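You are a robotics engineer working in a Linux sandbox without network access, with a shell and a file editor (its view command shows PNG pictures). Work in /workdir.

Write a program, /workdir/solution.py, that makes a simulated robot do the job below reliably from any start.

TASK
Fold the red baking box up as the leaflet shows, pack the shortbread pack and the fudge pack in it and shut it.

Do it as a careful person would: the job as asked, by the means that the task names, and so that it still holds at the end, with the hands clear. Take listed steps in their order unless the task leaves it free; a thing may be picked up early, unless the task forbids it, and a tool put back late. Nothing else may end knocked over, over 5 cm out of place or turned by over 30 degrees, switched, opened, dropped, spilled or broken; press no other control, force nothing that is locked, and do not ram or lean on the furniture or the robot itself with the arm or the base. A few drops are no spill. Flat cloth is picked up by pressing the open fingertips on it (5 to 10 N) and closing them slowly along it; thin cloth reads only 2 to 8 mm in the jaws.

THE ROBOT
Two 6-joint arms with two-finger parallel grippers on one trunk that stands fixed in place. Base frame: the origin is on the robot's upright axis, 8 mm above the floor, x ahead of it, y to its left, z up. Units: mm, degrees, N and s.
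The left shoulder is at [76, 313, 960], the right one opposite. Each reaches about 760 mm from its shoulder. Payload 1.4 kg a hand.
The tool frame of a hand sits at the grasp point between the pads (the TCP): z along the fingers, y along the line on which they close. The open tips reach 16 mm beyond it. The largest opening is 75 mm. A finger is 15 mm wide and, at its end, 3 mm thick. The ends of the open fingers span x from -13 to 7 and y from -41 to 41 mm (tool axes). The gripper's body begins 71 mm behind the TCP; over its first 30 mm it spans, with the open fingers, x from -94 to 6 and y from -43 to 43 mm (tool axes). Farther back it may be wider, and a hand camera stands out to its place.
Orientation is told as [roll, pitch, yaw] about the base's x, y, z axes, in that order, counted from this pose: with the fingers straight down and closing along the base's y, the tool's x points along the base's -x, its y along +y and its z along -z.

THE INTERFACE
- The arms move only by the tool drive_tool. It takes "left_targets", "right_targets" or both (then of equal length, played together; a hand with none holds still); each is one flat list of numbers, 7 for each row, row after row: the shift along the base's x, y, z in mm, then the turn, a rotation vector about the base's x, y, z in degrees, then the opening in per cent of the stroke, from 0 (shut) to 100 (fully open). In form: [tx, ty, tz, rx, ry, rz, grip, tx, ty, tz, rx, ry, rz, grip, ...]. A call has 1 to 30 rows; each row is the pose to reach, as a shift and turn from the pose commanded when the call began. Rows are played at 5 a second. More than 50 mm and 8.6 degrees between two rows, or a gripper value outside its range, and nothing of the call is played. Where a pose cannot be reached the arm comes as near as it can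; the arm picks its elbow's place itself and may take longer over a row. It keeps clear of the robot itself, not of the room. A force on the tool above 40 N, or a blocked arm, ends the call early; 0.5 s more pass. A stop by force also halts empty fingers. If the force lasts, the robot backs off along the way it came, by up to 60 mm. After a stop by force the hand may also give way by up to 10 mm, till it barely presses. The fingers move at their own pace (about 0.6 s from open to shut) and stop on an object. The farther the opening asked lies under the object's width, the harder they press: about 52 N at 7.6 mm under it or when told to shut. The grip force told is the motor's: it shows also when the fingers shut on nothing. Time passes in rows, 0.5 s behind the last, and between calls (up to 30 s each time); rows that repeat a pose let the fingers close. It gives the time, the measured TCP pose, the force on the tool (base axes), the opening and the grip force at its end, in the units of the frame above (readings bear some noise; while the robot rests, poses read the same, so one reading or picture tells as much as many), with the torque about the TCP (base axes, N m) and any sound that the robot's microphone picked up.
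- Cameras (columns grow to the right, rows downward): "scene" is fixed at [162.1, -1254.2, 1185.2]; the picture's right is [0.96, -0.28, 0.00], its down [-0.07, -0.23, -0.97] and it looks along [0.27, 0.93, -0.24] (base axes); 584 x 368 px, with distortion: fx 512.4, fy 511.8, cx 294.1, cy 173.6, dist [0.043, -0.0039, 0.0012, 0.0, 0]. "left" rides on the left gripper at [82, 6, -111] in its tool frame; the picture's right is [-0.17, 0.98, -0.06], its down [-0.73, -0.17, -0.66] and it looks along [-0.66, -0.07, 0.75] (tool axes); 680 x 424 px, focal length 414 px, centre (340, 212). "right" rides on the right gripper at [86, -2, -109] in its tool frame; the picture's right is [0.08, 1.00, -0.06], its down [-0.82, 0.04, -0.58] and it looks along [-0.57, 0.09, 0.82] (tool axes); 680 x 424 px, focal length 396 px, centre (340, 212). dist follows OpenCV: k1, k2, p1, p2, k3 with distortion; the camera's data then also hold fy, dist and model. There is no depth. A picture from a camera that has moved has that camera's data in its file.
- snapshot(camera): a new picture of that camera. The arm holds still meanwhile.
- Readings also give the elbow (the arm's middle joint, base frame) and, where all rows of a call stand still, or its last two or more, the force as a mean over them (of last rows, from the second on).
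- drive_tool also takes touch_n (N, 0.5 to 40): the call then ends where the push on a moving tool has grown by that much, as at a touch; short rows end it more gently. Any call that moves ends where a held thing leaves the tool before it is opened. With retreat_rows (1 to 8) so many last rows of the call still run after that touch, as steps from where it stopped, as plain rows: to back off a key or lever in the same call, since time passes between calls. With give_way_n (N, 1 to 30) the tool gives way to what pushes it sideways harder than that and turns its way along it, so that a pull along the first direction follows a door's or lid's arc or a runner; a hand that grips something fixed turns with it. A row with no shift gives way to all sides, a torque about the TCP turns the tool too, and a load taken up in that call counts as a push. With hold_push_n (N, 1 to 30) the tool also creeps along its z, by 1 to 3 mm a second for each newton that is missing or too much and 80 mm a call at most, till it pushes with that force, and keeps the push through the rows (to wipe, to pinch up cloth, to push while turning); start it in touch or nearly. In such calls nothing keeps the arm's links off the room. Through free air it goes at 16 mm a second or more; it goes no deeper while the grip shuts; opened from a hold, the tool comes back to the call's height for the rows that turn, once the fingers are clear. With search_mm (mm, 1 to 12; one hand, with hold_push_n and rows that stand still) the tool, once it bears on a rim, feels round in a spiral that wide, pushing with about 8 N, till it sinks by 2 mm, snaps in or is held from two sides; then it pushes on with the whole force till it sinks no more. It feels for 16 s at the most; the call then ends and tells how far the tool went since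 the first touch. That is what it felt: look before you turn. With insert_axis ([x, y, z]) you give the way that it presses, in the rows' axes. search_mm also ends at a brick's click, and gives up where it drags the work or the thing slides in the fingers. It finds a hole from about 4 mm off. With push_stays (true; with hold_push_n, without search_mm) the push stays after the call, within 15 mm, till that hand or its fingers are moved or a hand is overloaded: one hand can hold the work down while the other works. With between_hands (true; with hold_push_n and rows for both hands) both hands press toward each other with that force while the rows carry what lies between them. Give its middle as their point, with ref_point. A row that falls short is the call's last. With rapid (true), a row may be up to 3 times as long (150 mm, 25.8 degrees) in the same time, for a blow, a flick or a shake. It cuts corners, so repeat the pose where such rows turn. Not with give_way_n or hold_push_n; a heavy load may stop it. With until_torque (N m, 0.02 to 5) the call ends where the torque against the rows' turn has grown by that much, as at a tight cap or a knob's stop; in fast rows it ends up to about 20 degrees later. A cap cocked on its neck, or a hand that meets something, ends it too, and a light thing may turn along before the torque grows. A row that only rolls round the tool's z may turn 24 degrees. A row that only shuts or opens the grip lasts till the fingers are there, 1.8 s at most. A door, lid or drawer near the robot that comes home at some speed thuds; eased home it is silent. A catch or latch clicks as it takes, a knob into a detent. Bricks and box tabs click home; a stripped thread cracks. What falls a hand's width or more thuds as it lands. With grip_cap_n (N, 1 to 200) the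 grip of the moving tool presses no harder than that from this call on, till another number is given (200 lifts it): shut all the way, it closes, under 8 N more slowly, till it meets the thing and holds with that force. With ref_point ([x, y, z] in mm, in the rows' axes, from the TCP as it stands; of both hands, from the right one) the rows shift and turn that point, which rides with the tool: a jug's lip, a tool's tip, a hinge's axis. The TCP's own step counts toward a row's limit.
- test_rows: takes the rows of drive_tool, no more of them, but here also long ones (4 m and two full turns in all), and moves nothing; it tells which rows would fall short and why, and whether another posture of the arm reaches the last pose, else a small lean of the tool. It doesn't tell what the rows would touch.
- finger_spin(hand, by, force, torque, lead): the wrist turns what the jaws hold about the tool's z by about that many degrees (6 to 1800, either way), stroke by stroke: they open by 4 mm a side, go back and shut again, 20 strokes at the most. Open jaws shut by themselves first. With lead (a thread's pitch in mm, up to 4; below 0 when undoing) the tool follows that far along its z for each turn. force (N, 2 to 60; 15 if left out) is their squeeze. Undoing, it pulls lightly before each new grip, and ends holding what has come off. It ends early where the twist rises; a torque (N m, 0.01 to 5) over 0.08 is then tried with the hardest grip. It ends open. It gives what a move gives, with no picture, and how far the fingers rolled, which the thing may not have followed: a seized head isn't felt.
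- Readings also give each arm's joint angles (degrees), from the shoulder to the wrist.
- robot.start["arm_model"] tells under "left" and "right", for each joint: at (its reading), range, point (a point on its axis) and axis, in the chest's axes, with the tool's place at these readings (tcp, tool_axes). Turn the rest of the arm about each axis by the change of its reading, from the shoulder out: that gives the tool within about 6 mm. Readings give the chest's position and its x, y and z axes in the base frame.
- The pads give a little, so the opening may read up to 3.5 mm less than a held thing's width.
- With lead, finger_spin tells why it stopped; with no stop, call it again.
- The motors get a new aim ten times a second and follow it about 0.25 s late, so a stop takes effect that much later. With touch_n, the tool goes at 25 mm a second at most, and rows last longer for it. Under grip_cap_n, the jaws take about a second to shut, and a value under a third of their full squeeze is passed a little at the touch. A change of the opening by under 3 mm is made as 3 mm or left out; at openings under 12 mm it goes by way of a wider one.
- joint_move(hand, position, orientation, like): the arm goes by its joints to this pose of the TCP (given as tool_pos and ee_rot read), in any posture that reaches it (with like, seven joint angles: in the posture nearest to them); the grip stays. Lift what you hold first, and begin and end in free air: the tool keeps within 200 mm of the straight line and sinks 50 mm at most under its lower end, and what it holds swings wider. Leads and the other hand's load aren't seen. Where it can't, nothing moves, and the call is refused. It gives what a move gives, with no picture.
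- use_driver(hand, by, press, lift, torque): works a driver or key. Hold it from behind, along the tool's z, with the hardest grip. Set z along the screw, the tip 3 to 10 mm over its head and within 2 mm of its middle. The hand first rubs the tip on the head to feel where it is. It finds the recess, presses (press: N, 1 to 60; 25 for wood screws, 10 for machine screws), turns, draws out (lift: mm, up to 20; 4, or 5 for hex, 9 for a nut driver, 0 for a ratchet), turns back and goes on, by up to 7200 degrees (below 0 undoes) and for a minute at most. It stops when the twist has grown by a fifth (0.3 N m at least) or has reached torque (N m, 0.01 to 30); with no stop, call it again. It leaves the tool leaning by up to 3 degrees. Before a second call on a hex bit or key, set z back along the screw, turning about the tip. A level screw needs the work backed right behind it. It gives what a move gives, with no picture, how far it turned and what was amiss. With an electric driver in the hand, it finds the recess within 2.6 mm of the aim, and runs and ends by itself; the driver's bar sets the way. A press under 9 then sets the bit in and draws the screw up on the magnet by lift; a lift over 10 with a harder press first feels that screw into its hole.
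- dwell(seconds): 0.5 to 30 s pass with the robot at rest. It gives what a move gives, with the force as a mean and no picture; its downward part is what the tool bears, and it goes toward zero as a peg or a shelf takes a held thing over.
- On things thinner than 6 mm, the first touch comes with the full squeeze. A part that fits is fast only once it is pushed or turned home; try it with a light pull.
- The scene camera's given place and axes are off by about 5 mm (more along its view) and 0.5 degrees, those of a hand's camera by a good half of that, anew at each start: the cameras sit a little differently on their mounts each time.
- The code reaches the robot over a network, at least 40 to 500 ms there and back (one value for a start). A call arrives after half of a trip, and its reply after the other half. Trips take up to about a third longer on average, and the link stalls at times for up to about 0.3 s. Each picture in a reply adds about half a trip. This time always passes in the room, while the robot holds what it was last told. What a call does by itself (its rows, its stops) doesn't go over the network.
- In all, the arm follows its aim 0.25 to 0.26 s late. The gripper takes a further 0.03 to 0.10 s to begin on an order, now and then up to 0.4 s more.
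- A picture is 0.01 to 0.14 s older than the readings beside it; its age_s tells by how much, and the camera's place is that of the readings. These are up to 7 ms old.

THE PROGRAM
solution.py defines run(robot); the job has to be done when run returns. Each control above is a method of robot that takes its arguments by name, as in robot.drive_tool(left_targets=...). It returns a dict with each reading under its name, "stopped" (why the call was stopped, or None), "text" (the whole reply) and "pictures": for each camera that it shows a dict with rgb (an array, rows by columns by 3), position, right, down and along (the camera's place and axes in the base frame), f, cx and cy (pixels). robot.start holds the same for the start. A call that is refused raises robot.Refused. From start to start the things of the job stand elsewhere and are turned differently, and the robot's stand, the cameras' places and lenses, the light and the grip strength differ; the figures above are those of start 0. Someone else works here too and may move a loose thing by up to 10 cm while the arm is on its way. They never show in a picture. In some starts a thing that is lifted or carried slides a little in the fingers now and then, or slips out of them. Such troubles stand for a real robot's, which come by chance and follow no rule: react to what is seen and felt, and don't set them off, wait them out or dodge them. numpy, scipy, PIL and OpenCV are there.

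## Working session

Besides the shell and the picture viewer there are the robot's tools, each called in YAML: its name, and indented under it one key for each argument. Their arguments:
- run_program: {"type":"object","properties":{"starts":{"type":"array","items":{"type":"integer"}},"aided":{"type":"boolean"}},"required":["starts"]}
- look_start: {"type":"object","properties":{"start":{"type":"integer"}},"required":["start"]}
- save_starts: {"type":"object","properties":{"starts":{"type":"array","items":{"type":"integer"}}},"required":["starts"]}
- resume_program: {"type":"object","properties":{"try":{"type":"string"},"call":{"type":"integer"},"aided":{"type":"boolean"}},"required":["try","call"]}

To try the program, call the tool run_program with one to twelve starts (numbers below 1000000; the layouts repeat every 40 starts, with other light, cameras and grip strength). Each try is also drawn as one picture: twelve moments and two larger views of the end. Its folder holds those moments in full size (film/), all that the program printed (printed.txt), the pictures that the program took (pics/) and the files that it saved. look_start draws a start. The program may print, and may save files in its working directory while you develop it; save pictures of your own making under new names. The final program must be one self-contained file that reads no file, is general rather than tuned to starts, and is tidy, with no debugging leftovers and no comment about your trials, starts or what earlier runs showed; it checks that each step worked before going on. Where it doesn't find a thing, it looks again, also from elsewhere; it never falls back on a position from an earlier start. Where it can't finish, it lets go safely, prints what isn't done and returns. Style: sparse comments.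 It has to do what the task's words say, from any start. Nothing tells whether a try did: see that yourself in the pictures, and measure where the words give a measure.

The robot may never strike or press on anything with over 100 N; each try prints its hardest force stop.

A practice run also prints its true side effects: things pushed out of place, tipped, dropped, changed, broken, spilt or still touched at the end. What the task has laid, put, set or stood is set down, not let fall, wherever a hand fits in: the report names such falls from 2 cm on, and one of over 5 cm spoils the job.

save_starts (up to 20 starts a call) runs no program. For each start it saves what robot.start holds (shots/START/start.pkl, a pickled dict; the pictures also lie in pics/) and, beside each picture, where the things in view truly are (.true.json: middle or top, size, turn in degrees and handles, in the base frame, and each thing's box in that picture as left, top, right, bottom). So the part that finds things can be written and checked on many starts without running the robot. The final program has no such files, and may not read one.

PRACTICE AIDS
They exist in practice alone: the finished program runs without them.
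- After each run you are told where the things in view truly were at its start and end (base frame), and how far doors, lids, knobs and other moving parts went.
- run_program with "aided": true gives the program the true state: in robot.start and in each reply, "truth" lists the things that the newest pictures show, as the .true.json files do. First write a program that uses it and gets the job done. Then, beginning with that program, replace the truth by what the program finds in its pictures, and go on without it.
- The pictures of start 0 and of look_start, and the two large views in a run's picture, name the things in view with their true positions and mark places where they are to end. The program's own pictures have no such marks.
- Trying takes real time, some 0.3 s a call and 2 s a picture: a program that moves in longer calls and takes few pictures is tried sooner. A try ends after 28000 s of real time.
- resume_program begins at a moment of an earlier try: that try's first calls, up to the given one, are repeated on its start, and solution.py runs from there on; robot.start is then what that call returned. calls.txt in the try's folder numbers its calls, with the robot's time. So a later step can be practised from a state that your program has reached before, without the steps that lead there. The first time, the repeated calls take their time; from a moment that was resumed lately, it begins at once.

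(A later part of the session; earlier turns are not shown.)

```bash
cd /workdir; cat src/a_math.py src/b_box.py src/c_camera.py
```

```text
import cv2
import numpy as np
from scipy import ndimage
from scipy.optimize import least_squares
from scipy.spatial.transform import Rotation

HANDS = ('left', 'right')
SIDE = {'left': 1, 'right': -1}
OTHER = {'left': 'right', 'right': 'left'}
X, Y, Z = np.eye(3)
DOWN = np.diag([-1., 1., -1.])


# ---------------------------------------------------------------- geometry

def unit(v):
    v = np.asarray(v, float)
    return v / np.maximum(np.linalg.norm(v, axis=-1, keepdims=True), 1e-9)


def rot(v):
    return Rotation.from_rotvec(np.asarray(v, float), degrees=True).as_matrix()


def rotvec(R):
    return Rotation.from_matrix(R).as_rotvec(degrees=True)


def sin(a):
    return np.sin(np.radians(a))


def cos(a):
    return np.cos(np.radians(a))


def atan2(y, x):
    return np.degrees(np.arctan2(y, x))


def wrap(a):
    return (a + 180) % 360 - 180


def spin(axis, a):
    i, j = (axis + 1) % 3, (axis + 2) % 3
    R = np.eye(3)
    R[i, i] = R[j, j] = cos(a)
    R[j, i] = sin(a)
    R[i, j] = -R[j, i]
    return R


def from_rpy(rpy):
    return Rotation.from_euler('xyz', rpy, degrees=True).as_matrix() @ DOWN


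def to_rpy(R):
    return Rotation.from_matrix(R @ DOWN).as_euler('xyz', degrees=True)


# ---------------------------------------------------------------- arm kinematics

LOW = np.array([-148., -88, 16, -88, 2, -118])
HIGH = np.array([148., 118, 175, 88, 178, 118])


def shoulder(hand):
    return np.array([60., 300 * SIDE[hand], 960])


def forward(hand, q):
    """Tool position and axes, then the axis and a point of every joint."""
    s = SIDE[hand]
    p, R, axes, points = shoulder(hand), np.eye(3), [], []
    for link, axis, angle in (((0, 0, 0), 2, -s * q[0]), ((20, 0, 0), 1, q[1]), ((0, 0, 264), 1, q[2] - 90),
                              ((245, 0, 60), 1, q[3] - 90), ((0, 0, -74), 0, s * (q[4] - 90)), ((0, 0, 0), 2, s * q[5])):
        p = p + R @ link
        axes.append(R[:, axis])
        points.append(p)
        R = R @ spin(axis, angle)
    R = R @ DOWN
    return p + R @ [44, 0, 166.3], R, np.array(axes) * [[-s], [1], [1], [1], [s], [s]], np.array(points)


def inverse(hand, p, R):
    """Joint angles for tool poses, and their margin to the limits (below 0: out of reach)."""
    s = SIDE[hand]
    t, x = R[..., 2], R[..., 0]
    w = p - 166.3 * t - 44 * x - shoulder(hand)
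    az = atan2(w[..., 1], w[..., 0])
    (tu, tn), (xu, xn) = ((v[..., 0] * cos(az) + v[..., 1] * sin(az), v[..., 1] * cos(az) - v[..., 0] * sin(az)) for v in (t, x))
    pitch, lean = atan2(tu, t[..., 2]) % 360, atan2(tn, np.hypot(tu, t[..., 2]))
    r, z = np.hypot(w[..., 0], w[..., 1]) - 74 * sin(pitch) - 20, w[..., 2] - 74 * cos(pitch)
    span = np.hypot(r, z)
    bend = np.degrees(np.arccos(np.clip((span ** 2 - 264 ** 2 - 252.24 ** 2) / (2 * 264 * 252.24), -1, 1)))
    q2, q3 = atan2(r, z) - atan2(252.24 * sin(bend), 264 + 252.24 * cos(bend)), bend + 13.76
    roll = atan2((xu * sin(pitch) + x[..., 2] * cos(pitch)) * sin(lean) - xn * cos(lean), xu * cos(pitch) - x[..., 2] * sin(pitch))
    q = np.stack([-s * az, q2, q3, pitch - q2 - q3, 90 + s * lean, s * roll], -1)
    return q, np.minimum(np.minimum(q - LOW, HIGH - q).min(-1), (516.2 - span) / 2)


# ---------------------------------------------------------------- the box

def both_halves(half):
    return half + [(-x, y) for x, y in half[::-1]]


def blank_panels():
    """name: parent, a point of the crease, the way out across it, outline. The lid lies toward +y."""
    panels = {
        'base': (None, None, None, both_halves([(86.5, -91.6), (86.5, 91.6)])),
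        'front': ('base', (0, -91.6), (0, -1), both_halves([(87.8, -139.6), (87.8, -91.6)])),
        'rim': ('front', (0, -139.6), (0, -1), both_halves([(84, -146.5), (84, -139.6)])),
        'inner': ('rim', (0, -146.5), (0, -1), both_halves([(30, -190.8), (32, -193.8), (65, -193.8), (67, -190.8), (80.9, -190.8), (83.6, -146.5)])),
        'back': ('base', (0, 91.6), (0, 1), both_halves([(86.4, 91.6), (86.4, 139.7)])),
        'lid': ('back', (0, 139.7), (0, 1), both_halves([(82, 139.7), (82, 312.5)])),
        'flap': ('lid', (0, 312.5), (0, 1), both_halves([(77.3, 312.5), (65.4, 352.6)]))}
    for s, side in ((-1, 'left'), (1, 'right')):
        for name, parent, point, out, outline in (
                ('side', 'base', (86.5, 0), (1, 0), [(86.5, -88.1), (134.2, -88.1), (134.2, 88.1), (86.5, 88.1)]),
                ('front ear', side + ' side', (111, -88.1), (0, -1), [(89.3, -146.6), (122.3, -146.6), (132.3, -126.8), (132.3, -88.1), (89.3, -88.1)]),
                ('back ear', side + ' side', (111, 88.1), (0, 1), [(89.3, 88.1), (132.3, 88.1), (132.3, 124.8), (122.2, 144.7), (89.3, 144.7)]),
                ('wing', 'lid', (82, 240), (1, 0), [(82, 146), (93, 149.4), (104.4, 160.3), (113.5, 174.3), (121.7, 190.5), (121.7, 291), (82, 306.6)])):
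            panels[f'{side} {name}'] = (parent, (s * point[0], point[1]), (s * out[0], out[1]), [(s * x, y) for x, y in outline[::s]])
    return panels


PANELS = blank_panels()
CREASES = list(PANELS)[1:]
SLOTS = [[(s * x, y) for x, y in [(31, -85.5), (31, -81.4), (66.5, -81.4), (66.5, -85.5)][::s]] for s in (-1, 1)]
HALF_CARD = 1.5


def label_blank():
    labels = np.full((2400, 1200), -1, np.int8)
    for value, outline in [(i, panel[3]) for i, panel in enumerate(PANELS.values())] + [(-1, slot) for slot in SLOTS]:
        cv2.fillPoly(labels, [np.round((np.array(outline) + [150, 220]) * 4).astype(np.int32)], value)
    return labels


LABELS = label_blank()


def panel_at(flat):
    return LABELS[np.clip((flat[..., 1] + 220) * 4 + .5, 0, 2399).astype(int), np.clip((flat[..., 0] + 150) * 4 + .5, 0, 1199).astype(int)]


def edge_samples(outline, step=4.):
    points, normals = [], []
    corners = np.c_[outline, np.zeros(len(outline))]
    for a, b in zip(corners, np.roll(corners, -1, 0)):
        length = np.linalg.norm(b - a)
        if length > 8:
            for s in np.linspace(3, length - 3, int(length / step)):
                points.append(a + (b - a) * s / length)
                normals.append(np.cross(b - a, Z) / length)
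    return np.reshape(points, (-1, 3)), np.reshape(normals, (-1, 3))


def blank_edges():
    parts = [(i, *edge_samples(panel[3])) for i, panel in enumerate(PANELS.values())] + [(0, *edge_samples(slot)) for slot in SLOTS]
    return np.concatenate([[i] * len(p) for i, p, _ in parts]), np.vstack([p for _, p, _ in parts]), np.vstack([n for _, _, n in parts])


EDGE_PANEL, EDGE_POINT, EDGE_NORMAL = blank_edges()
EDGE_CUT = panel_at(EDGE_POINT + .7 * EDGE_NORMAL) < 0


def hangs_on(name, crease):
    return name is not None and (name == crease or hangs_on(PANELS[name][0], crease))


HANGS = np.array([[hangs_on(name, crease) for crease in CREASES] for name in PANELS])


class Box:
    """The box at a pose (origin in the middle of the base's card) with given crease angles."""

    def __init__(self, origin, R, angles):
        self.origin, self.R, self.angle = np.array(origin, float), R, dict(angles)
        self.frames = {'base': (R, self.origin)}
        for name in CREASES:
            parent, point, out, _ = PANELS[name]
            point = np.array([*point, 0.])
            fold = spin(1, -out[0] * self.angle[name]) if out[0] else spin(0, out[1] * self.angle[name])
            Rp, op = self.frames[parent]
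            self.frames[name] = (Rp @ fold, op + Rp @ (point - fold @ point))

    @property
    def yaw(self):
        return atan2(self.R[1, 0], self.R[0, 0])

    def folded(self, angles):
        return Box(self.origin, self.R, {**self.angle, **angles})

    def placed(self, x, y, yaw):
        return Box([x, y, self.origin[2]], spin(2, yaw), self.angle)

    def at(self, x, y, z=0., panel='base'):
        R, o = self.frames[panel]
        return o + R @ [x, y, z]

    def crease(self, name):
        """Its middle, the way out across it in the parent's plane, and its axis."""
        parent, point, out, _ = PANELS[name]
        R = self.frames[parent][0]
        return self.at(*point, panel=parent), R @ [*out, 0], R @ [out[1], -out[0], 0]

    def first_hit(self, eye, points):
        """How far along each ray from eye to points (1: at the point) the first card face lies."""
        nearest = np.full(len(points), np.inf)
        for i, (R, o) in enumerate(self.frames.values()):
            e, d = (eye - o) @ R, (points - eye) @ R
            t = (np.sign(e[2]) * HALF_CARD - e[2]) / np.where(abs(d[:, 2]) < 1e-6, 1e-6, d[:, 2])
            hit = (t > 0) & (panel_at(e + d * t[:, None]) == i)
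            nearest = np.where(hit, np.minimum(nearest, t), nearest)
        return nearest

    def edges(self, eye):
        """Samples along the rims of the faces turned to the eye: points, outward normals, face normals."""
        R, o = (np.array(v)[EDGE_PANEL] for v in zip(*self.frames.values()))
        points = np.einsum('nij,nj->ni', R, EDGE_POINT) + o
        face = R[:, :, 2] * np.sign(((eye - points) * R[:, :, 2]).sum(1))[:, None]
        return points + HALF_CARD * face, np.einsum('nij,nj->ni', R, EDGE_NORMAL), face


# ---------------------------------------------------------------- cameras

class Camera:
    def __init__(self, pic, eye=None, axes=None):
        self.pic = pic
        self.eye = np.array(pic['position'], float) if eye is None else eye
        self.axes = np.column_stack([pic['right'], pic['down'], pic['along']]) if axes is None else axes
        self.focal = np.array([pic['f'], pic.get('fy') or pic['f']])
        self.centre = np.array([pic['cx'], pic['cy']])
        self.size = np.array(pic['rgb'].shape[1::-1])

    def corrected(self, error, pivot):
        R = rot(error[:3])
        return Camera(self.pic, R @ (self.eye - pivot) + pivot + error[3:], R @ self.axes)

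    def distort(self, xy):
        if self.pic.get('dist') is None:
            return xy
        k1, k2, p1, p2, k3 = self.pic['dist']
        x, y = xy[..., 0], xy[..., 1]
        r = np.minimum(x * x + y * y, 1.2)
        return np.stack([x * k + 2 * p1 * x * y + p2 * (r + 2 * x * x), y * k + p1 * (r + 2 * y * y) + 2 * p2 * x * y], -1)

    def depth(self, points):
        return (points - self.eye) @ self.axes[:, 2]

    def project(self, points):
        d = (points - self.eye) @ self.axes
        return self.distort(d[..., :2] / np.maximum(d[..., 2:], 1.)) * self.focal + self.centre

    def sees(self, points, border=4):
        uv = self.project(points)
        return (self.depth(points) > 40) & (uv > border).all(-1) & (uv < self.size - 1 - border).all(-1)

    def on_level(self, uv, z):
        xy = seen = (np.asarray(uv, float) - self.centre) / self.focal
        for _ in range(8):
            xy = xy + seen - self.distort(xy)
        ray = np.concatenate([xy, np.ones_like(xy[..., :1])], -1) @ self.axes.T
        return self.eye + ray * (z - self.eye[2]) / np.minimum(ray[..., 2:], -1e-3)

    def normals(self, points, along, outward):
        """Pixels of points on lines, and the lines' normals in the picture."""
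        uv = self.project(points)
        n = unit((self.project(points + along) - uv)[:, ::-1] * [1, -1])
        return uv, n * np.where(((self.project(points + outward) - uv) * n).sum(1) < 0, -1, 1)[:, None]


def sample(image, uv, order=1):
    return ndimage.map_coordinates(image, [uv[..., 1], uv[..., 0]], order=order, mode='nearest')


def peaks(response, weight=1.):
    """For each row the place of its best peak, between samples, and its height."""
    k = (response * weight)[:, 1:-1].argmax(1) + 1
    a, b, c = (response[np.arange(len(k)), k + d] for d in (-1, 0, 1))
    return k + np.clip(.5 * (a - c) / np.minimum(a - 2 * b + c, -1e-9), -1, 1), b


FINGER_END = np.array([[-19.1, 0, 0], [-4.8, 0, 16], [6.1, 0, 15.7], [6.1, 2.7, 15.7], [6.1, 7.6, -12]])


def mount_error(pic, p, R, width):
    """Shift (tool axes) of a hand camera from its given place, told by where it sees the fingertips."""
    cam = Camera(pic)
    red = cv2.GaussianBlur(pic['rgb'][..., 0].astype(np.float32), (0, 0), .8)
    gy, gx = np.gradient(np.sqrt(red))
    shifts = np.mgrid[-35:36, -35:36].reshape(2, -1, 1).transpose(1, 2, 0)
    found = []
    for s in (1, -1):
        corners = (FINGER_END + [0, width / 2, 0]) * [1, s, 1] @ R.T + p
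        marks = [(a + (b - a) * f, unit(b - a)) for a, b, n, inset in zip(corners, corners[1:], (10, 10, 4, 20), (.15, .15, .35, .15))
                 for f in np.linspace(inset, 1 - inset, n)]
        points, along = map(np.array, zip(*marks))
        uv = cam.project(points)
        n = unit((cam.project(points + along) - uv)[:, ::-1] * [s, -s])
        contrast = sample(gx, uv + shifts, 0) * n[:, 0] + sample(gy, uv + shifts, 0) * n[:, 1]
        uv = uv + shifts[np.tanh(2 * contrast).sum(1).argmax()]
        profile = sample(red, uv[:, None] + n[:, None] * np.arange(-3, 3.1, .5)[:, None], 3)
        found.append((points, uv + n * (peaks(np.gradient(profile, axis=1))[0] / 2 - 3)[:, None], n))
    points, seen, n = map(np.vstack, zip(*found))
    fit = least_squares(lambda d: np.r_[2 * ((cam.project(points - R @ d) - seen) * n).sum(1), d / 3], np.zeros(3), loss='soft_l1')
    return fit.x, np.percentile(abs(fit.fun), 75) / 2


class View:
    """A picture prepared for finding the red card's edges."""

    def __init__(self, cam, pivot):
        self.cam, self.pivot = cam, pivot
        rgb = cv2.GaussianBlur(cam.pic['rgb'].astype(np.float32), (0, 0), .7)
        self.tone = np.log((rgb[..., 0] + 8) / (rgb[..., 1] + 8))
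        self.red = rgb[..., 0] - 1.35 * rgb[..., 1]
        dark = ((self.tone < .3) & (rgb.max(2) < 135)).astype(np.uint8)
        self.hidden = cv2.dilate(cv2.morphologyEx(dark, cv2.MORPH_OPEN, np.ones((9, 9), np.uint8)), np.ones((13, 13), np.uint8))

    def rims(self, cam, box):
        """The samples at which a red face should border on something that is not red."""
        points, out, face = box.edges(cam.eye)
        uv, n = cam.normals(points, np.cross(face, out), out)
        pixel = cam.depth(points)[:, None] / cam.focal[0]
        beside = points + n @ cam.axes[:, :2].T * pixel * 3
        cut_width = ((cam.project(points - 2 * HALF_CARD * face) - uv) * n).sum(1)
        ok = cam.sees(points) & (box.first_hit(cam.eye, points - out) > .995) & (sample(self.hidden, uv, 0) == 0)
        ok &= (unit(cam.eye - points) * face).sum(1) > .12
        ok &= np.isinf(box.first_hit(cam.eye, beside)) | (EDGE_CUT & (cut_width > 1.5) & (panel_at(EDGE_POINT + 4 * EDGE_NORMAL) < 0))
        return np.flatnonzero(ok), points[ok], uv[ok], n[ok]

    def search(self, uv, n, reach):
        steps = np.arange(-reach - 1, reach + 1.1, .5)
        profile = sample(self.red, uv[:, None] + n[:, None] * steps[:, None])
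        fall = -ndimage.gaussian_filter1d(profile, 1.2 if reach < 8 else 3, axis=1, order=1, mode='nearest')
        k, height = peaks(fall, np.exp(-.5 * (steps / reach) ** 2))
        return steps[0] + k / 2, height > 2
```

```bash
cd /workdir/dev; cat lib.py ex.py pr.py e8.py mk.sh o.sh dry.py
```

```text
import numpy as np, pickle, json, cv2
from scipy.spatial.transform import Rotation as Rot
np.set_printoptions(precision=1,suppress=True,linewidth=160)
DOWN=np.diag([-1.,1,-1])
HANDS=('left','right')
SIDE={'left':1,'right':-1}
def unit(v):
    v=np.asarray(v,float); return v/np.linalg.norm(v)
def rotv(v): return Rot.from_rotvec(np.asarray(v,float),degrees=True).as_matrix()
def rvec(R): return Rot.from_matrix(R).as_rotvec(degrees=True)
def rx(a): return rotv([a,0,0])
def ry(a): return rotv([0,a,0])
def rz(a): return rotv([0,0,a])
def from_rpy(o): return Rot.from_euler('xyz',o,degrees=True).as_matrix()@DOWN
def to_rpy(R): return Rot.from_matrix(R@DOWN).as_euler('xyz',degrees=True)
def frame(z,x):
    z=unit(z); x=np.asarray(x,float); x=unit(x-z*(x@z)); return np.column_stack([x,np.cross(z,x),z])
LO=np.array([-148,-88,16,-88,2,-118.]);HI=np.array([148,118,175,88,178,118.])
def ik(hand,p,R,chest=960.):
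    s=SIDE[hand]
    W=np.asarray(p,float)-166.3*R[:,2]-44*R[:,0]-[60,300*s,chest]
    az=np.arctan2(W[1],W[0]); u=np.array([np.cos(az),np.sin(az),0]); n=np.array([-u[1],u[0],0])
    t=R[:,2]; phi=np.arctan2(t@u,t[2])%(2*np.pi); dl=np.arcsin(np.clip(t@n,-1,1))
    r=W@u-74*np.sin(phi)-20; z=W[2]-74*np.cos(phi); d=np.hypot(r,z)
    c=(d*d-264**2-252.24**2)/(2*264*252.24)
    b=np.arccos(np.clip(c,-1,1))
    j2=np.arctan2(r,z)-np.arctan2(252.24*np.sin(b),264+252.24*np.cos(b))
    j3=np.degrees(b)+13.76; j2=np.degrees(j2)
    M=(rz(np.degrees(az))@ry(np.degrees(phi)-180)@rx(np.degrees(dl))).T@R@DOWN
    q=np.array([-s*np.degrees(az),j2,j3,np.degrees(phi)-j2-j3,90+s*np.degrees(dl),s*np.degrees(np.arctan2(M[1,0],M[0,0]))])
    margin=min((q-LO).min(),(HI-q).min(),(516.2-d) if c>1 else 99)
    return q,margin
class Rig:
    def __init__(s,robot):
        s.r=robot; s.last=robot.start; s.log=[]; s.T={}
        s.cmd={h:s.meas(h) for h in HANDS}
        s.grip={h:float(np.clip(s.last[h+'_width']/0.75,0,100)) for h in HANDS}
        s.note(robot.start)
    def note(s,r):
        if 'clock' in r: s.last=r
        s.Tnow={}
        for t in r.get('truth') or []:
            n=t['name'].replace('red baking box ','').replace('red baking ',''); s.T[n]=t; s.Tnow[n]=t
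        return r
    def meas(s,h): return np.array(s.last[h+'_tool_pos'],float),from_rpy(s.last[h+'_ee_rot'])
    def snap(s,c,tag=''):
        r=s.note(s.r.snapshot(camera=c)); pic=r['pictures'][c]
        s.log.append(dict(tag=tag,cam=c,pic=pic,truth=dict(s.Tnow),read={k:v for k,v in s.last.items() if k not in('pictures','text','truth','arm_model')},cmd=dict(s.cmd)))
        return pic
    def save(s): pickle.dump(s.log,open('log.pkl','wb'))
    def jump(s,h,p,R):
        q,m=ik(h,p,R)
        try:
            s.note(s.r.joint_move(hand=h,position=[float(v) for v in p],orientation=[float(v) for v in to_rpy(R)],like=[float(v) for v in np.insert(q,2,0)]))
            s.cmd[h]=(np.array(p,float),R); return True
        except s.r.Refused as e:
            print('refused',e,q,m); return False
    def play(s,paths,step=40,turn=8,**kw):
        """paths: hand -> list of (p,R[,grip]) of equal length"""
        rows={h:[] for h in paths}; prev={h:s.cmd[h]+(s.grip[h],) for h in paths}
        for i in range(len(next(iter(paths.values())))):
            nxt={}
            for h in paths:
                w=paths[h][i]; nxt[h]=(np.asarray(w[0],float),w[1],w[2] if len(w)>2 else prev[h][2])
            dv={h:rvec(nxt[h][1]@prev[h][1].T) for h in paths}
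            n=max(1,int(np.ceil(max(max(np.linalg.norm(nxt[h][0]-prev[h][0])/step,np.linalg.norm(dv[h])/turn) for h in paths)-1e-6)))
            for k in range(1,n+1):
                for h in paths: rows[h].append((prev[h][0]+(nxt[h][0]-prev[h][0])*k/n,rotv(dv[h]*k/n)@prev[h][1],prev[h][2]+(nxt[h][2]-prev[h][2])*k/n))
            prev=nxt
        N=len(next(iter(rows.values())))
        for a in range(0,N,30):
            args={}
            for h in rows:
                p0,R0=s.cmd[h]
                args[h+'_targets']=[float(v) for p,R,g in rows[h][a:a+30] for v in (*(p-p0),*rvec(R@R0.T),g)]
            r=s.note(s.r.drive_tool(**args,**kw))
            for h in rows:
                p,R,g=rows[h][a:a+30][-1]; s.cmd[h]=(p,R); s.grip[h]=g
            extra={k:v for k,v in r.items() if not k.startswith(('left_','right_','chest')) and k not in('text','clock','truth','pictures') and 'joints allow' not in k and v is not None}
            extra.pop('stops so far',0)
            if extra: print('  !',r['clock'],str(extra['stopped'] if r['stopped'] else extra).replace('out of reach, approached as far as the arm can','short')[:150])
            if r['stopped'] or any('out of reach' in k for k in r):
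                for h in rows: s.cmd[h]=s.meas(h)
                break
        return r
    def go(s,h,p,R=None,g=None,**kw):
        return s.play({h:[(p,s.cmd[h][1] if R is None else R,s.grip[h] if g is None else g)]},**kw)
    def show(s,h,tag='',ang=True):
        p,R=s.meas(h); Y=getattr(s,'Y',np.eye(3)); O=getattr(s,'O',np.zeros(3)); tip=np.array([-2,0,16.])
        a=Y.T@(p+R@tip-O); c=Y.T@(s.cmd[h][0]+s.cmd[h][1]@tip-O)
        f=lambda v:'('+' '.join('%.0f'%x for x in v)+')'
        print(tag,h[0],'%.0fs'%s.last['clock'],'cmd',f(c),'at (%.1f %.1f %.1f)'%tuple(a),'F',f(Y.T@s.last[h+'_contact_force']),'w%.0f'%s.last[h+'_width'],s.angs() if ang else '')
    def angs(s):
        b=s.Tnow.get('box'); out=''
        if b:
            out='B(%.0f %.0f %.0f|%.0f %.0f)'%(*(getattr(s,'Y',np.eye(3)).T@(b['centre']-getattr(s,'O',np.zeros(3)))),b['yaw'],b['tilt'])
        return out+' '+' '.join('%s=%.1f'%(SHORT[k],s.Tnow[k]['now']) for k in SHORT if k in s.Tnow and abs(s.Tnow[k]['now'])>.4)
SHORT={'left side':'LS','right side':'RS','left front ear':'lfe','right front ear':'rfe','left back ear':'lbe','right back ear':'rbe','front wall':'FW','wall top':'WT','inner wall':'IW','back wall':'BW','lid':'LID','left lid wing':'lw','right lid wing':'rw','lid flap':'fl'}
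import builtins
def print(*a,**k):
    with open('out.txt','a') as f: builtins.print(*a,**k,file=f)
def project(pic,P):
    d=np.asarray(P,float)-pic['position']
    z=d@pic['along']; x=d@pic['right']/z; y=d@pic['down']/z
    if pic.get('dist') is not None:
        k1,k2,p1,p2,k3=pic['dist']; r=x*x+y*y; k=1+r*(k1+r*(k2+r*k3))
        x,y=x*k+2*p1*x*y+p2*(r+2*x*x),y*k+p1*(r+2*y*y)+2*p2*x*y
    return np.stack([pic['f']*x+pic['cx'],pic.get('fy',pic['f'])*y+pic['cy']],-1)
from scipy.optimize import least_squares
from scipy import ndimage as ni
HALF=[(0,-190.5),(30,-190.5),(32,-193.5),(65,-193.5),(67,-190.5),(81.8,-190.5),(84.8,-139.6),(88.5,-139.6),(89.5,-146.5),(123,-146.5),(133,-127),(133.2,-88),(134.8,-88),(134.8,88),(133.2,88),(132.8,124.3),(123,142.6),(89.5,142.6),(86,139.7),(82,139.7),(82,145),(92,150),(103,161),(112,175.5),(120,190.5),(119.5,292.5),(82,306.5),(81,312.5),(76,314.5),(64.5,352),(0,352)]
def outline(half=None):
    h=np.array(half or HALF,float); return np.vstack([h,(h*[-1,1])[::-1][1:-1]])
def samples(poly,step=4):
    P=[];N=[]
    for a,b in zip(poly,np.roll(poly,-1,0)):
        L=np.linalg.norm(b-a)
        if L<8: continue
        t=(b-a)/L
        for s in np.linspace(2.5,L-2.5,max(1,int(L/step))): P.append(a+t*s);N.append([t[1],-t[0]])
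    return np.c_[P,np.zeros(len(P))],np.c_[N,np.zeros(len(P))]
def redness(rgb):
    a=cv2.GaussianBlur(rgb.astype(np.float32),(0,0),0.7)+8
    return np.log(a[...,0]/a[...,1])
def moved(pic,x,piv):
    R=rotv(x[:3]); q=dict(pic)
    for k in('right','down','along'): q[k]=R@pic[k]
    q['position']=R@(pic['position']-piv)+piv+x[3:6]; return q
def fit(pic,O,yaw,piv):
    r=redness(pic['rgb']); Y=rz(yaw)
    P,N=samples(outline()); P=P@Y.T+O; N=N@Y.T
    P[:,2]+=np.where(((pic['position']-P)*N).sum(1)>0,0,3)
    top=np.percentile(r,90); m=(r>top*0.75).astype(np.uint8)
    rgb=pic['rgb'].astype(float); dark=cv2.dilate(((r<0.3)&(rgb.max(2)<140)).astype(np.uint8),np.ones((7,7),np.uint8))
    m=cv2.morphologyEx(m,cv2.MORPH_CLOSE,np.ones((7,7),np.uint8))
    ms=cv2.GaussianBlur(m.astype(np.float32),(0,0),1.5)
    G=cv2.GaussianBlur(rgb[...,1].astype(np.float32),(0,0),0.7)
    x=np.zeros(6)
    for W in (60,60,40,25,15,8,5,3,3):
        c=moved(pic,x,piv); uv=project(c,P); T=project(c,P+np.cross(N,[0,0,1]))-uv
        n=np.c_[T[:,1],-T[:,0]]; n/=np.linalg.norm(n,axis=1)[:,None]; n*=np.sign(((project(c,P+N)-uv)*n).sum(1))[:,None]
        ok=(uv>3).all(1)&(uv<[676,420]).all(1)&((P-c['position'])@c['along']>50)
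        s=np.arange(-W,W+.1,.5); Q=uv[:,None]+n[:,None]*s[:,None]
        v=ni.map_coordinates(ms if W>5 else -G/100,[Q[...,1],Q[...,0]],order=1,mode='nearest')
        gr=-np.gradient(ni.gaussian_filter1d(v,1,axis=1),axis=1); gr*=ni.map_coordinates(dark,[Q[...,1],Q[...,0]],order=0,cval=1)==0
        k=(gr*np.exp(-.5*(s/W)**2)).argmax(1); i=np.arange(len(P)); ok&=gr[i,k]>0.03
        k=k.clip(1,len(s)-2); a,b,cc=gr[i,k-1],gr[i,k],gr[i,k+1]; tg=Q[i,k]+n*(.5*np.clip(.5*(a-cc)/np.minimum(a-2*b+cc,-1e-9),-.5,.5))[:,None]
        def res(x): return np.r_[((project(moved(pic,x,piv),P[ok])-tg[ok])*n[ok]).sum(1)/max(.5,W/8),x[:3]/6,x[3:]/(4 if W>20 else 20)]
        o=least_squares(res,x,loss='cauchy'); x=o.x
    e=o.fun[:-6]*.5
    return x,ok.sum(),np.median(abs(e)) if ok.sum() else 9,np.sqrt(np.diag(np.linalg.pinv(o.jac.T@o.jac)))
def truepose(T):
    c=np.array(T['box']['centre']); L={'lid flap':(0,332.2),'lid':(0,226.3),'inner wall':(0,-170),'left lid wing':(-100.7,229.5),'right lid wing':(100.7,229.5),'box':(0,0),'wall top':(0,-143.1),'front wall':(0,-115.7),'back wall':(0,115.7),'left side':(-110.7,0),'right side':(110.7,0)}
    a=np.array([complex(*L[k]) for k in L if k in T]); b=np.array([complex(*T[k]['centre'][:2]) for k in L if k in T])
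    r=((b-b.mean())*np.conj(a-a.mean())).sum(); r/=abs(r); o=b.mean()-r*a.mean()
    return np.array([o.real,o.imag,(sum(T['box']['foot_top_z'])+c[2])/3-1.5]),np.degrees(np.angle(r))

FINGER=np.array([[-19.1,0,0],[-4.8,0,16],[6.1,0,15.7],[6.1,2.7,15.7],[6.1,7.6,-12]])
def tipcal(pic,p,R,width):
    gy,gx=np.gradient(cv2.GaussianBlur(np.sqrt(pic['rgb'][...,0].astype(np.float32)),(0,0),.8))
    red=cv2.GaussianBlur(pic['rgb'][...,0].astype(np.float32),(0,0),.8)
    obs=[]
    for sg in(1,-1):
        Q=(FINGER+[0,width/2,0])*[1,sg,1]
        seg=[(a+(b-a)*s,unit(b-a)) for a,b,n in zip(Q,Q[1:],(10,10,4,20)) for s in (np.linspace(.15,.85,n) if n>4 else np.linspace(.35,.65,n))]
        P=np.array([a for a,_ in seg])@R.T+p; T=np.array([t for _,t in seg])@R.T
        uv=project(pic,P); t=project(pic,P+T)-uv; n=np.c_[t[:,1],-t[:,0]]*sg; n/=np.linalg.norm(n,axis=1)[:,None]
        d=np.stack(np.meshgrid(np.arange(-35,36),np.arange(-35,36)),-1).reshape(-1,1,2); q=np.round(uv+d).astype(int); u=q[...,0].clip(0,679); v=q[...,1].clip(0,423)
        uv=uv+d[np.tanh((gx[v,u]*n[:,0]+gy[v,u]*n[:,1])/.5).sum(1).argmax(),0]
        s=np.arange(-3,3.01,.1); q=uv[:,None]+n[:,None]*s[:,None]
        k=np.gradient(ni.map_coordinates(red,[q[...,1],q[...,0]],order=3),axis=1).argmax(1)
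        obs.append((P,q[np.arange(len(P)),k],n))
    P,tg,n=(np.vstack(o) for o in zip(*obs))
    o=least_squares(lambda x:np.r_[((project(pic,P+R@x)-tg)*n).sum(1)/.5,x/3],np.zeros(3),loss='soft_l1')
    return o.x,np.median(abs(o.fun))*.5
class Ex(Rig):
    def __init__(s,robot):
        Rig.__init__(s,robot); s.sh={h:tipcal((robot.start.get('pictures') or {}).get(h) or Rig.snap(s,h),*s.meas(h),s.last[h+'_width'])[0] for h in HANDS}
    def snap(s,c,tag=''):
        pic=Rig.snap(s,c,tag)
        if c in HANDS: pic['position']=np.array(pic['position'])-s.meas(c)[1]@s.sh[c]
        return pic
    def sync(s):
        z=getattr(s,'O',[0,0,None])[2]
        s.O,yaw=truepose(s.Tnow); s.Y=rz(yaw); s.yaw=yaw
        if any(abs(t.get('now',0))>3 for t in s.Tnow.values()):
            s.O=np.array(s.T['box']['centre']); s.yaw=s.T['box']['yaw']; s.Y=rz(s.yaw)
        if z: s.O[2]=z
    fix={h:np.zeros(6) for h in HANDS}
    def pose(s,h,pt,R,tip=(0.6,0,16)):
        R=s.Y@R; p=s.O+s.Y@np.array(pt,float)-R@np.array(tip,float)
        return p-s.fix[h][3:],rotv(-s.fix[h][:3])@R
    def cal(s,h):
        pic=s.snap(h,'cal'); x,k,e,sd=fit(pic,s.O,s.yaw,s.meas(h)[0]); print('cal',h,x,k,round(e,2),sd)
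        if e<0.6: s.fix[h]=x
    def show(s,h,tag='',tip=(0.6,0,16)):
        f=lambda v:'('+' '.join('%.0f'%x for x in v)+')'
        loc=lambda p,R: s.Y.T@(p+s.fix[h][3:]+rotv(s.fix[h][:3])@R@np.array(tip,float)-s.O)
        print(tag,h[0],'%.0fs'%s.last['clock'],'cmd',f(loc(*s.cmd[h])),'at',f(loc(*s.meas(h))),'r',f(s.Y.T@rvec(s.meas(h)[1]@s.cmd[h][1].T)),'F',f(s.Y.T@s.last[h+'_contact_force']),'w%.0f/%.0f'%(s.last[h+'_width'],s.last[h+'_grasp_force']),s.angs())
def best(g,h,pt,Rs,tip):
    return max(Rs,key=lambda R:ik(h,*g.pose(h,pt,R,tip))[1])
def hold(g,h,pt,z,along,press=30):
    z=unit(z); x=np.cross(along,z); R=best(g,h,(*pt,0),(frame(z,x),frame(z,-x)),(0,0,16))
    g.go(h,g.cmd[h][0],g=100)
    g.jump(h,*g.pose(h,(*pt,80),R)); g.cal(h)
    g.go(h,*g.pose(h,(*pt,15),R),step=15); g.go(h,*g.pose(h,(*pt,-press),R),step=8); g.show(h,'hold')
def ramp(g,h,c,u,L,tilt,push=14,tops=(30,60,90,120,150)):
    c=np.array([*c,0.]); u=np.array([*u,0.]); ax=np.cross(u,[0,0,1]); Z=np.array([0,0,1.])
    RR=lambda sg,t: rotv(-ax*t)@frame([0,0,-1],np.cross(sg*u,[0,0,-1]))
    sg=max((1,-1),key=lambda sg:ik(h,*g.pose(h,c+u*L,RR(sg,tilt)))[1]); ta=(.6,sg*37.5,16)
    P=lambda r,z,t=tilt: g.pose(h,c+u*r+Z*z,RR(sg,t),ta)
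    g.go(h,g.cmd[h][0],g=100)
    if not g.jump(h,*P(L+8,70)): return
    g.cal(h); g.go(h,*P(L+8,20),step=15); g.cal(h)
    g.go(h,*P(L+6,-5),step=5); g.show(h,'land',tip=ta)
    g.go(h,*P(L-push,-2),step=5); g.show(h,'push',tip=ta); g.snap(h)
    for z in (12,20):
        g.go(h,*P(L-push,z)); g.show(h,'lift',tip=ta)
    g.snap(h)
    arc=lambda a,r=L-14:P(r*np.cos(np.radians(a)),1+r*np.sin(np.radians(a)))
    for top in tops:
        g.play({h:[arc(a) for a in range(30,top+1,10)]},step=5); g.show(h,'arc%d'%top,tip=ta); g.snap(h)
        g.play({h:[arc(a) for a in range(top,29,-10)]+[P(L+6,5)]},step=8); g.show(h,'back',tip=ta)
        g.play({h:[P(L+4,1),P(L-10,3)]},step=5)
    g.go(h,*P(L+10,5)); g.note(g.r.dwell(seconds=10)); g.show(h,'dw',tip=ta)

def pinch(g,h,c,u,L,press=35,cap=12,angles=(1,4,8,12,16),b=24):
    c=np.array([*c,0.]); u=np.array([*u,0.]); ax=np.cross(u,[0,0,1])
    RR=lambda sg,a: rotv(ax*a)@frame([0,0,-1],np.cross(sg*u,[0,0,-1]))
    sg=max((1,-1),key=lambda sg:ik(h,*g.pose(h,c+u*L/2,RR(sg,10)))[1]); R=lambda a:RR(sg,a)
    tb=lambda w:(.6,-sg*w/2,16)
    P=lambda b,z,a,w,gr=None: g.pose(h,c-u*b+[0,0,z],R(a),tb(w))+(w/.75 if gr is None else gr,)
    w=L+b
    g.go(h,g.cmd[h][0],g=w/.75,grip_cap_n=200)
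    if not g.jump(h,*P(b-6,90,-3,w)[:2]): return
    g.cal(h)
    g.play({h:[P(b-6,25,-3,w)]},step=15); g.cal(h)
    g.play({h:[P(b-6,-1,-3,w),P(b+10,-1,-3,w)]},step=5); g.show(h,'land',tip=tb(w))
    g.play({h:[P(b+4,-press,-3,w)]},step=8); g.show(h,'down',tip=tb(w))
    g.play({h:[P(b+4,-press,-3,w,0)]},grip_cap_n=cap); g.show(h,'sq',tip=tb(w)); g.snap(h)
    for a in angles:
        g.play({h:[P(b+4,-press,a,w,0)]},turn=3); g.show(h,'roll%d'%a,tip=tb(w))
        if g.last[h+'_width']<L: break
    g.snap(h)
    g.play({h:[P(b,-press,a,w,100)]},grip_cap_n=200); g.show(h,'open',tip=tb(w))
    g.play({h:[P(b,100,0,w,100)]},step=20); g.show(h,'up',tip=tb(60))
def run(robot):
    g=Ex(robot); g.snap('scene'); g.sync(); g.O[2]=747.2; h='left'
    g.fix[h]=np.array([-1.4,5.5,1.8,0,-.9,5.5]); L=39.5
    c=np.array([0,312.5,0.]); u=np.array([0,1,0.]); ax=np.cross(u,[0,0,1]); Z=np.array([0,0,1.])
    RR=lambda sg,t: rotv(-ax*t)@frame([0,0,-1],np.cross(sg*u,[0,0,-1]))
    sg=max((1,-1),key=lambda sg:ik(h,*g.pose(h,c+u*L,RR(sg,45)))[1]); ta=(.6,sg*37.5,16)
    P=lambda r,z,t=45: g.pose(h,c+u*r+Z*z,RR(sg,t),ta)
    arc=lambda a,r=30:P(r*np.cos(np.radians(a)),6+r*np.sin(np.radians(a)))
    g.play({h:[P(44,0),P(28,1),P(27,15),P(23,26)]},step=5); g.show(h,'in',tip=ta)
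    for top in (60,85,110,135,160,185):
        g.play({h:[arc(a) for a in range(max(45,top-80),top+1,5)]},step=5); g.show(h,'arc%d'%top,tip=ta)
        g.play({h:[arc(a) for a in range(top,max(30,top-90),-5)]+[arc(45,38)]},step=8); g.show(h,'back',tip=ta)
    g.note(g.r.dwell(seconds=10)); g.show(h,'dw',tip=ta)
    g.snap('scene'); g.snap(h); print(g.angs())
    g.save()
#!/bin/bash
cd /workdir/dev; cat lib.py "$@" > ../solution.py
#!/bin/bash
d=$(ls -d /workdir/runs/* | tail -1); echo $d; date +%d_%T; cat $d/out.txt; tail -5 $d/printed.txt
[ -f $d/log.pkl ] && python3 /workdir/dev/mont.py $(basename $d) "${1:-:}" ${2:-3} ${3:-0.7}
import sys,builtins,pickle,json,os
import numpy as np
s=int(sys.argv[1]); os.chdir('/tmp')
G={}; exec(open('/workdir/solution.py').read(),G)
st=pickle.load(open(f'/workdir/shots/{s}/start.pkl','rb'))
tr=[t for c in('scene','left','right') for t in json.load(open(f'/workdir/shots/{s}/pics/000_{c}.true.json'))['things']]
st['truth']=tr
class M:
    class Refused(Exception): pass
    start=st; cur=dict(st,stopped=None)
    def rep(m): return {k:v for k,v in m.cur.items() if k.startswith(('left_','right_')) or k in('clock','stopped','truth')}
    def snapshot(m,camera): return dict(pictures={camera:dict(st['pictures'][camera])},truth=tr)
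    def put(m,h,p,R): m.cur[h+'_tool_pos']=p; m.cur[h+'_ee_rot']=G['to_rpy'](R); return G['ik'](h,p,R)
    def joint_move(m,hand,position,orientation,like):
        q,g=m.put(hand,np.array(position),G['from_rpy'](orientation)); print('jump',hand,np.array(position),q,'%.0f'%g,'BAD' if g<0 else ''); return m.rep()
    def dwell(m,seconds): return m.rep()
    def drive_tool(m,**k):
        for h in('left','right'):
            if h+'_targets' in k:
                p0=np.array(m.cur[h+'_tool_pos']); R0=G['from_rpy'](m.cur[h+'_ee_rot']); w=[]
                for r in np.reshape(k[h+'_targets'],(-1,7)): w.append(m.put(h,p0+r[:3],G['rotv'](r[3:6])@R0)); m.cur[h+'_width']=max(r[6]*.75,55*(r[6]==0))
                q,g=min(w,key=lambda a:a[1])
                if g<2: print(' BAD row',h,q,g)
        return m.rep()
G['print']=lambda *a,**k:None; G['Ex'].cal=lambda s,h:None; G['Ex'].save=lambda s:None
G['run'](M())
```

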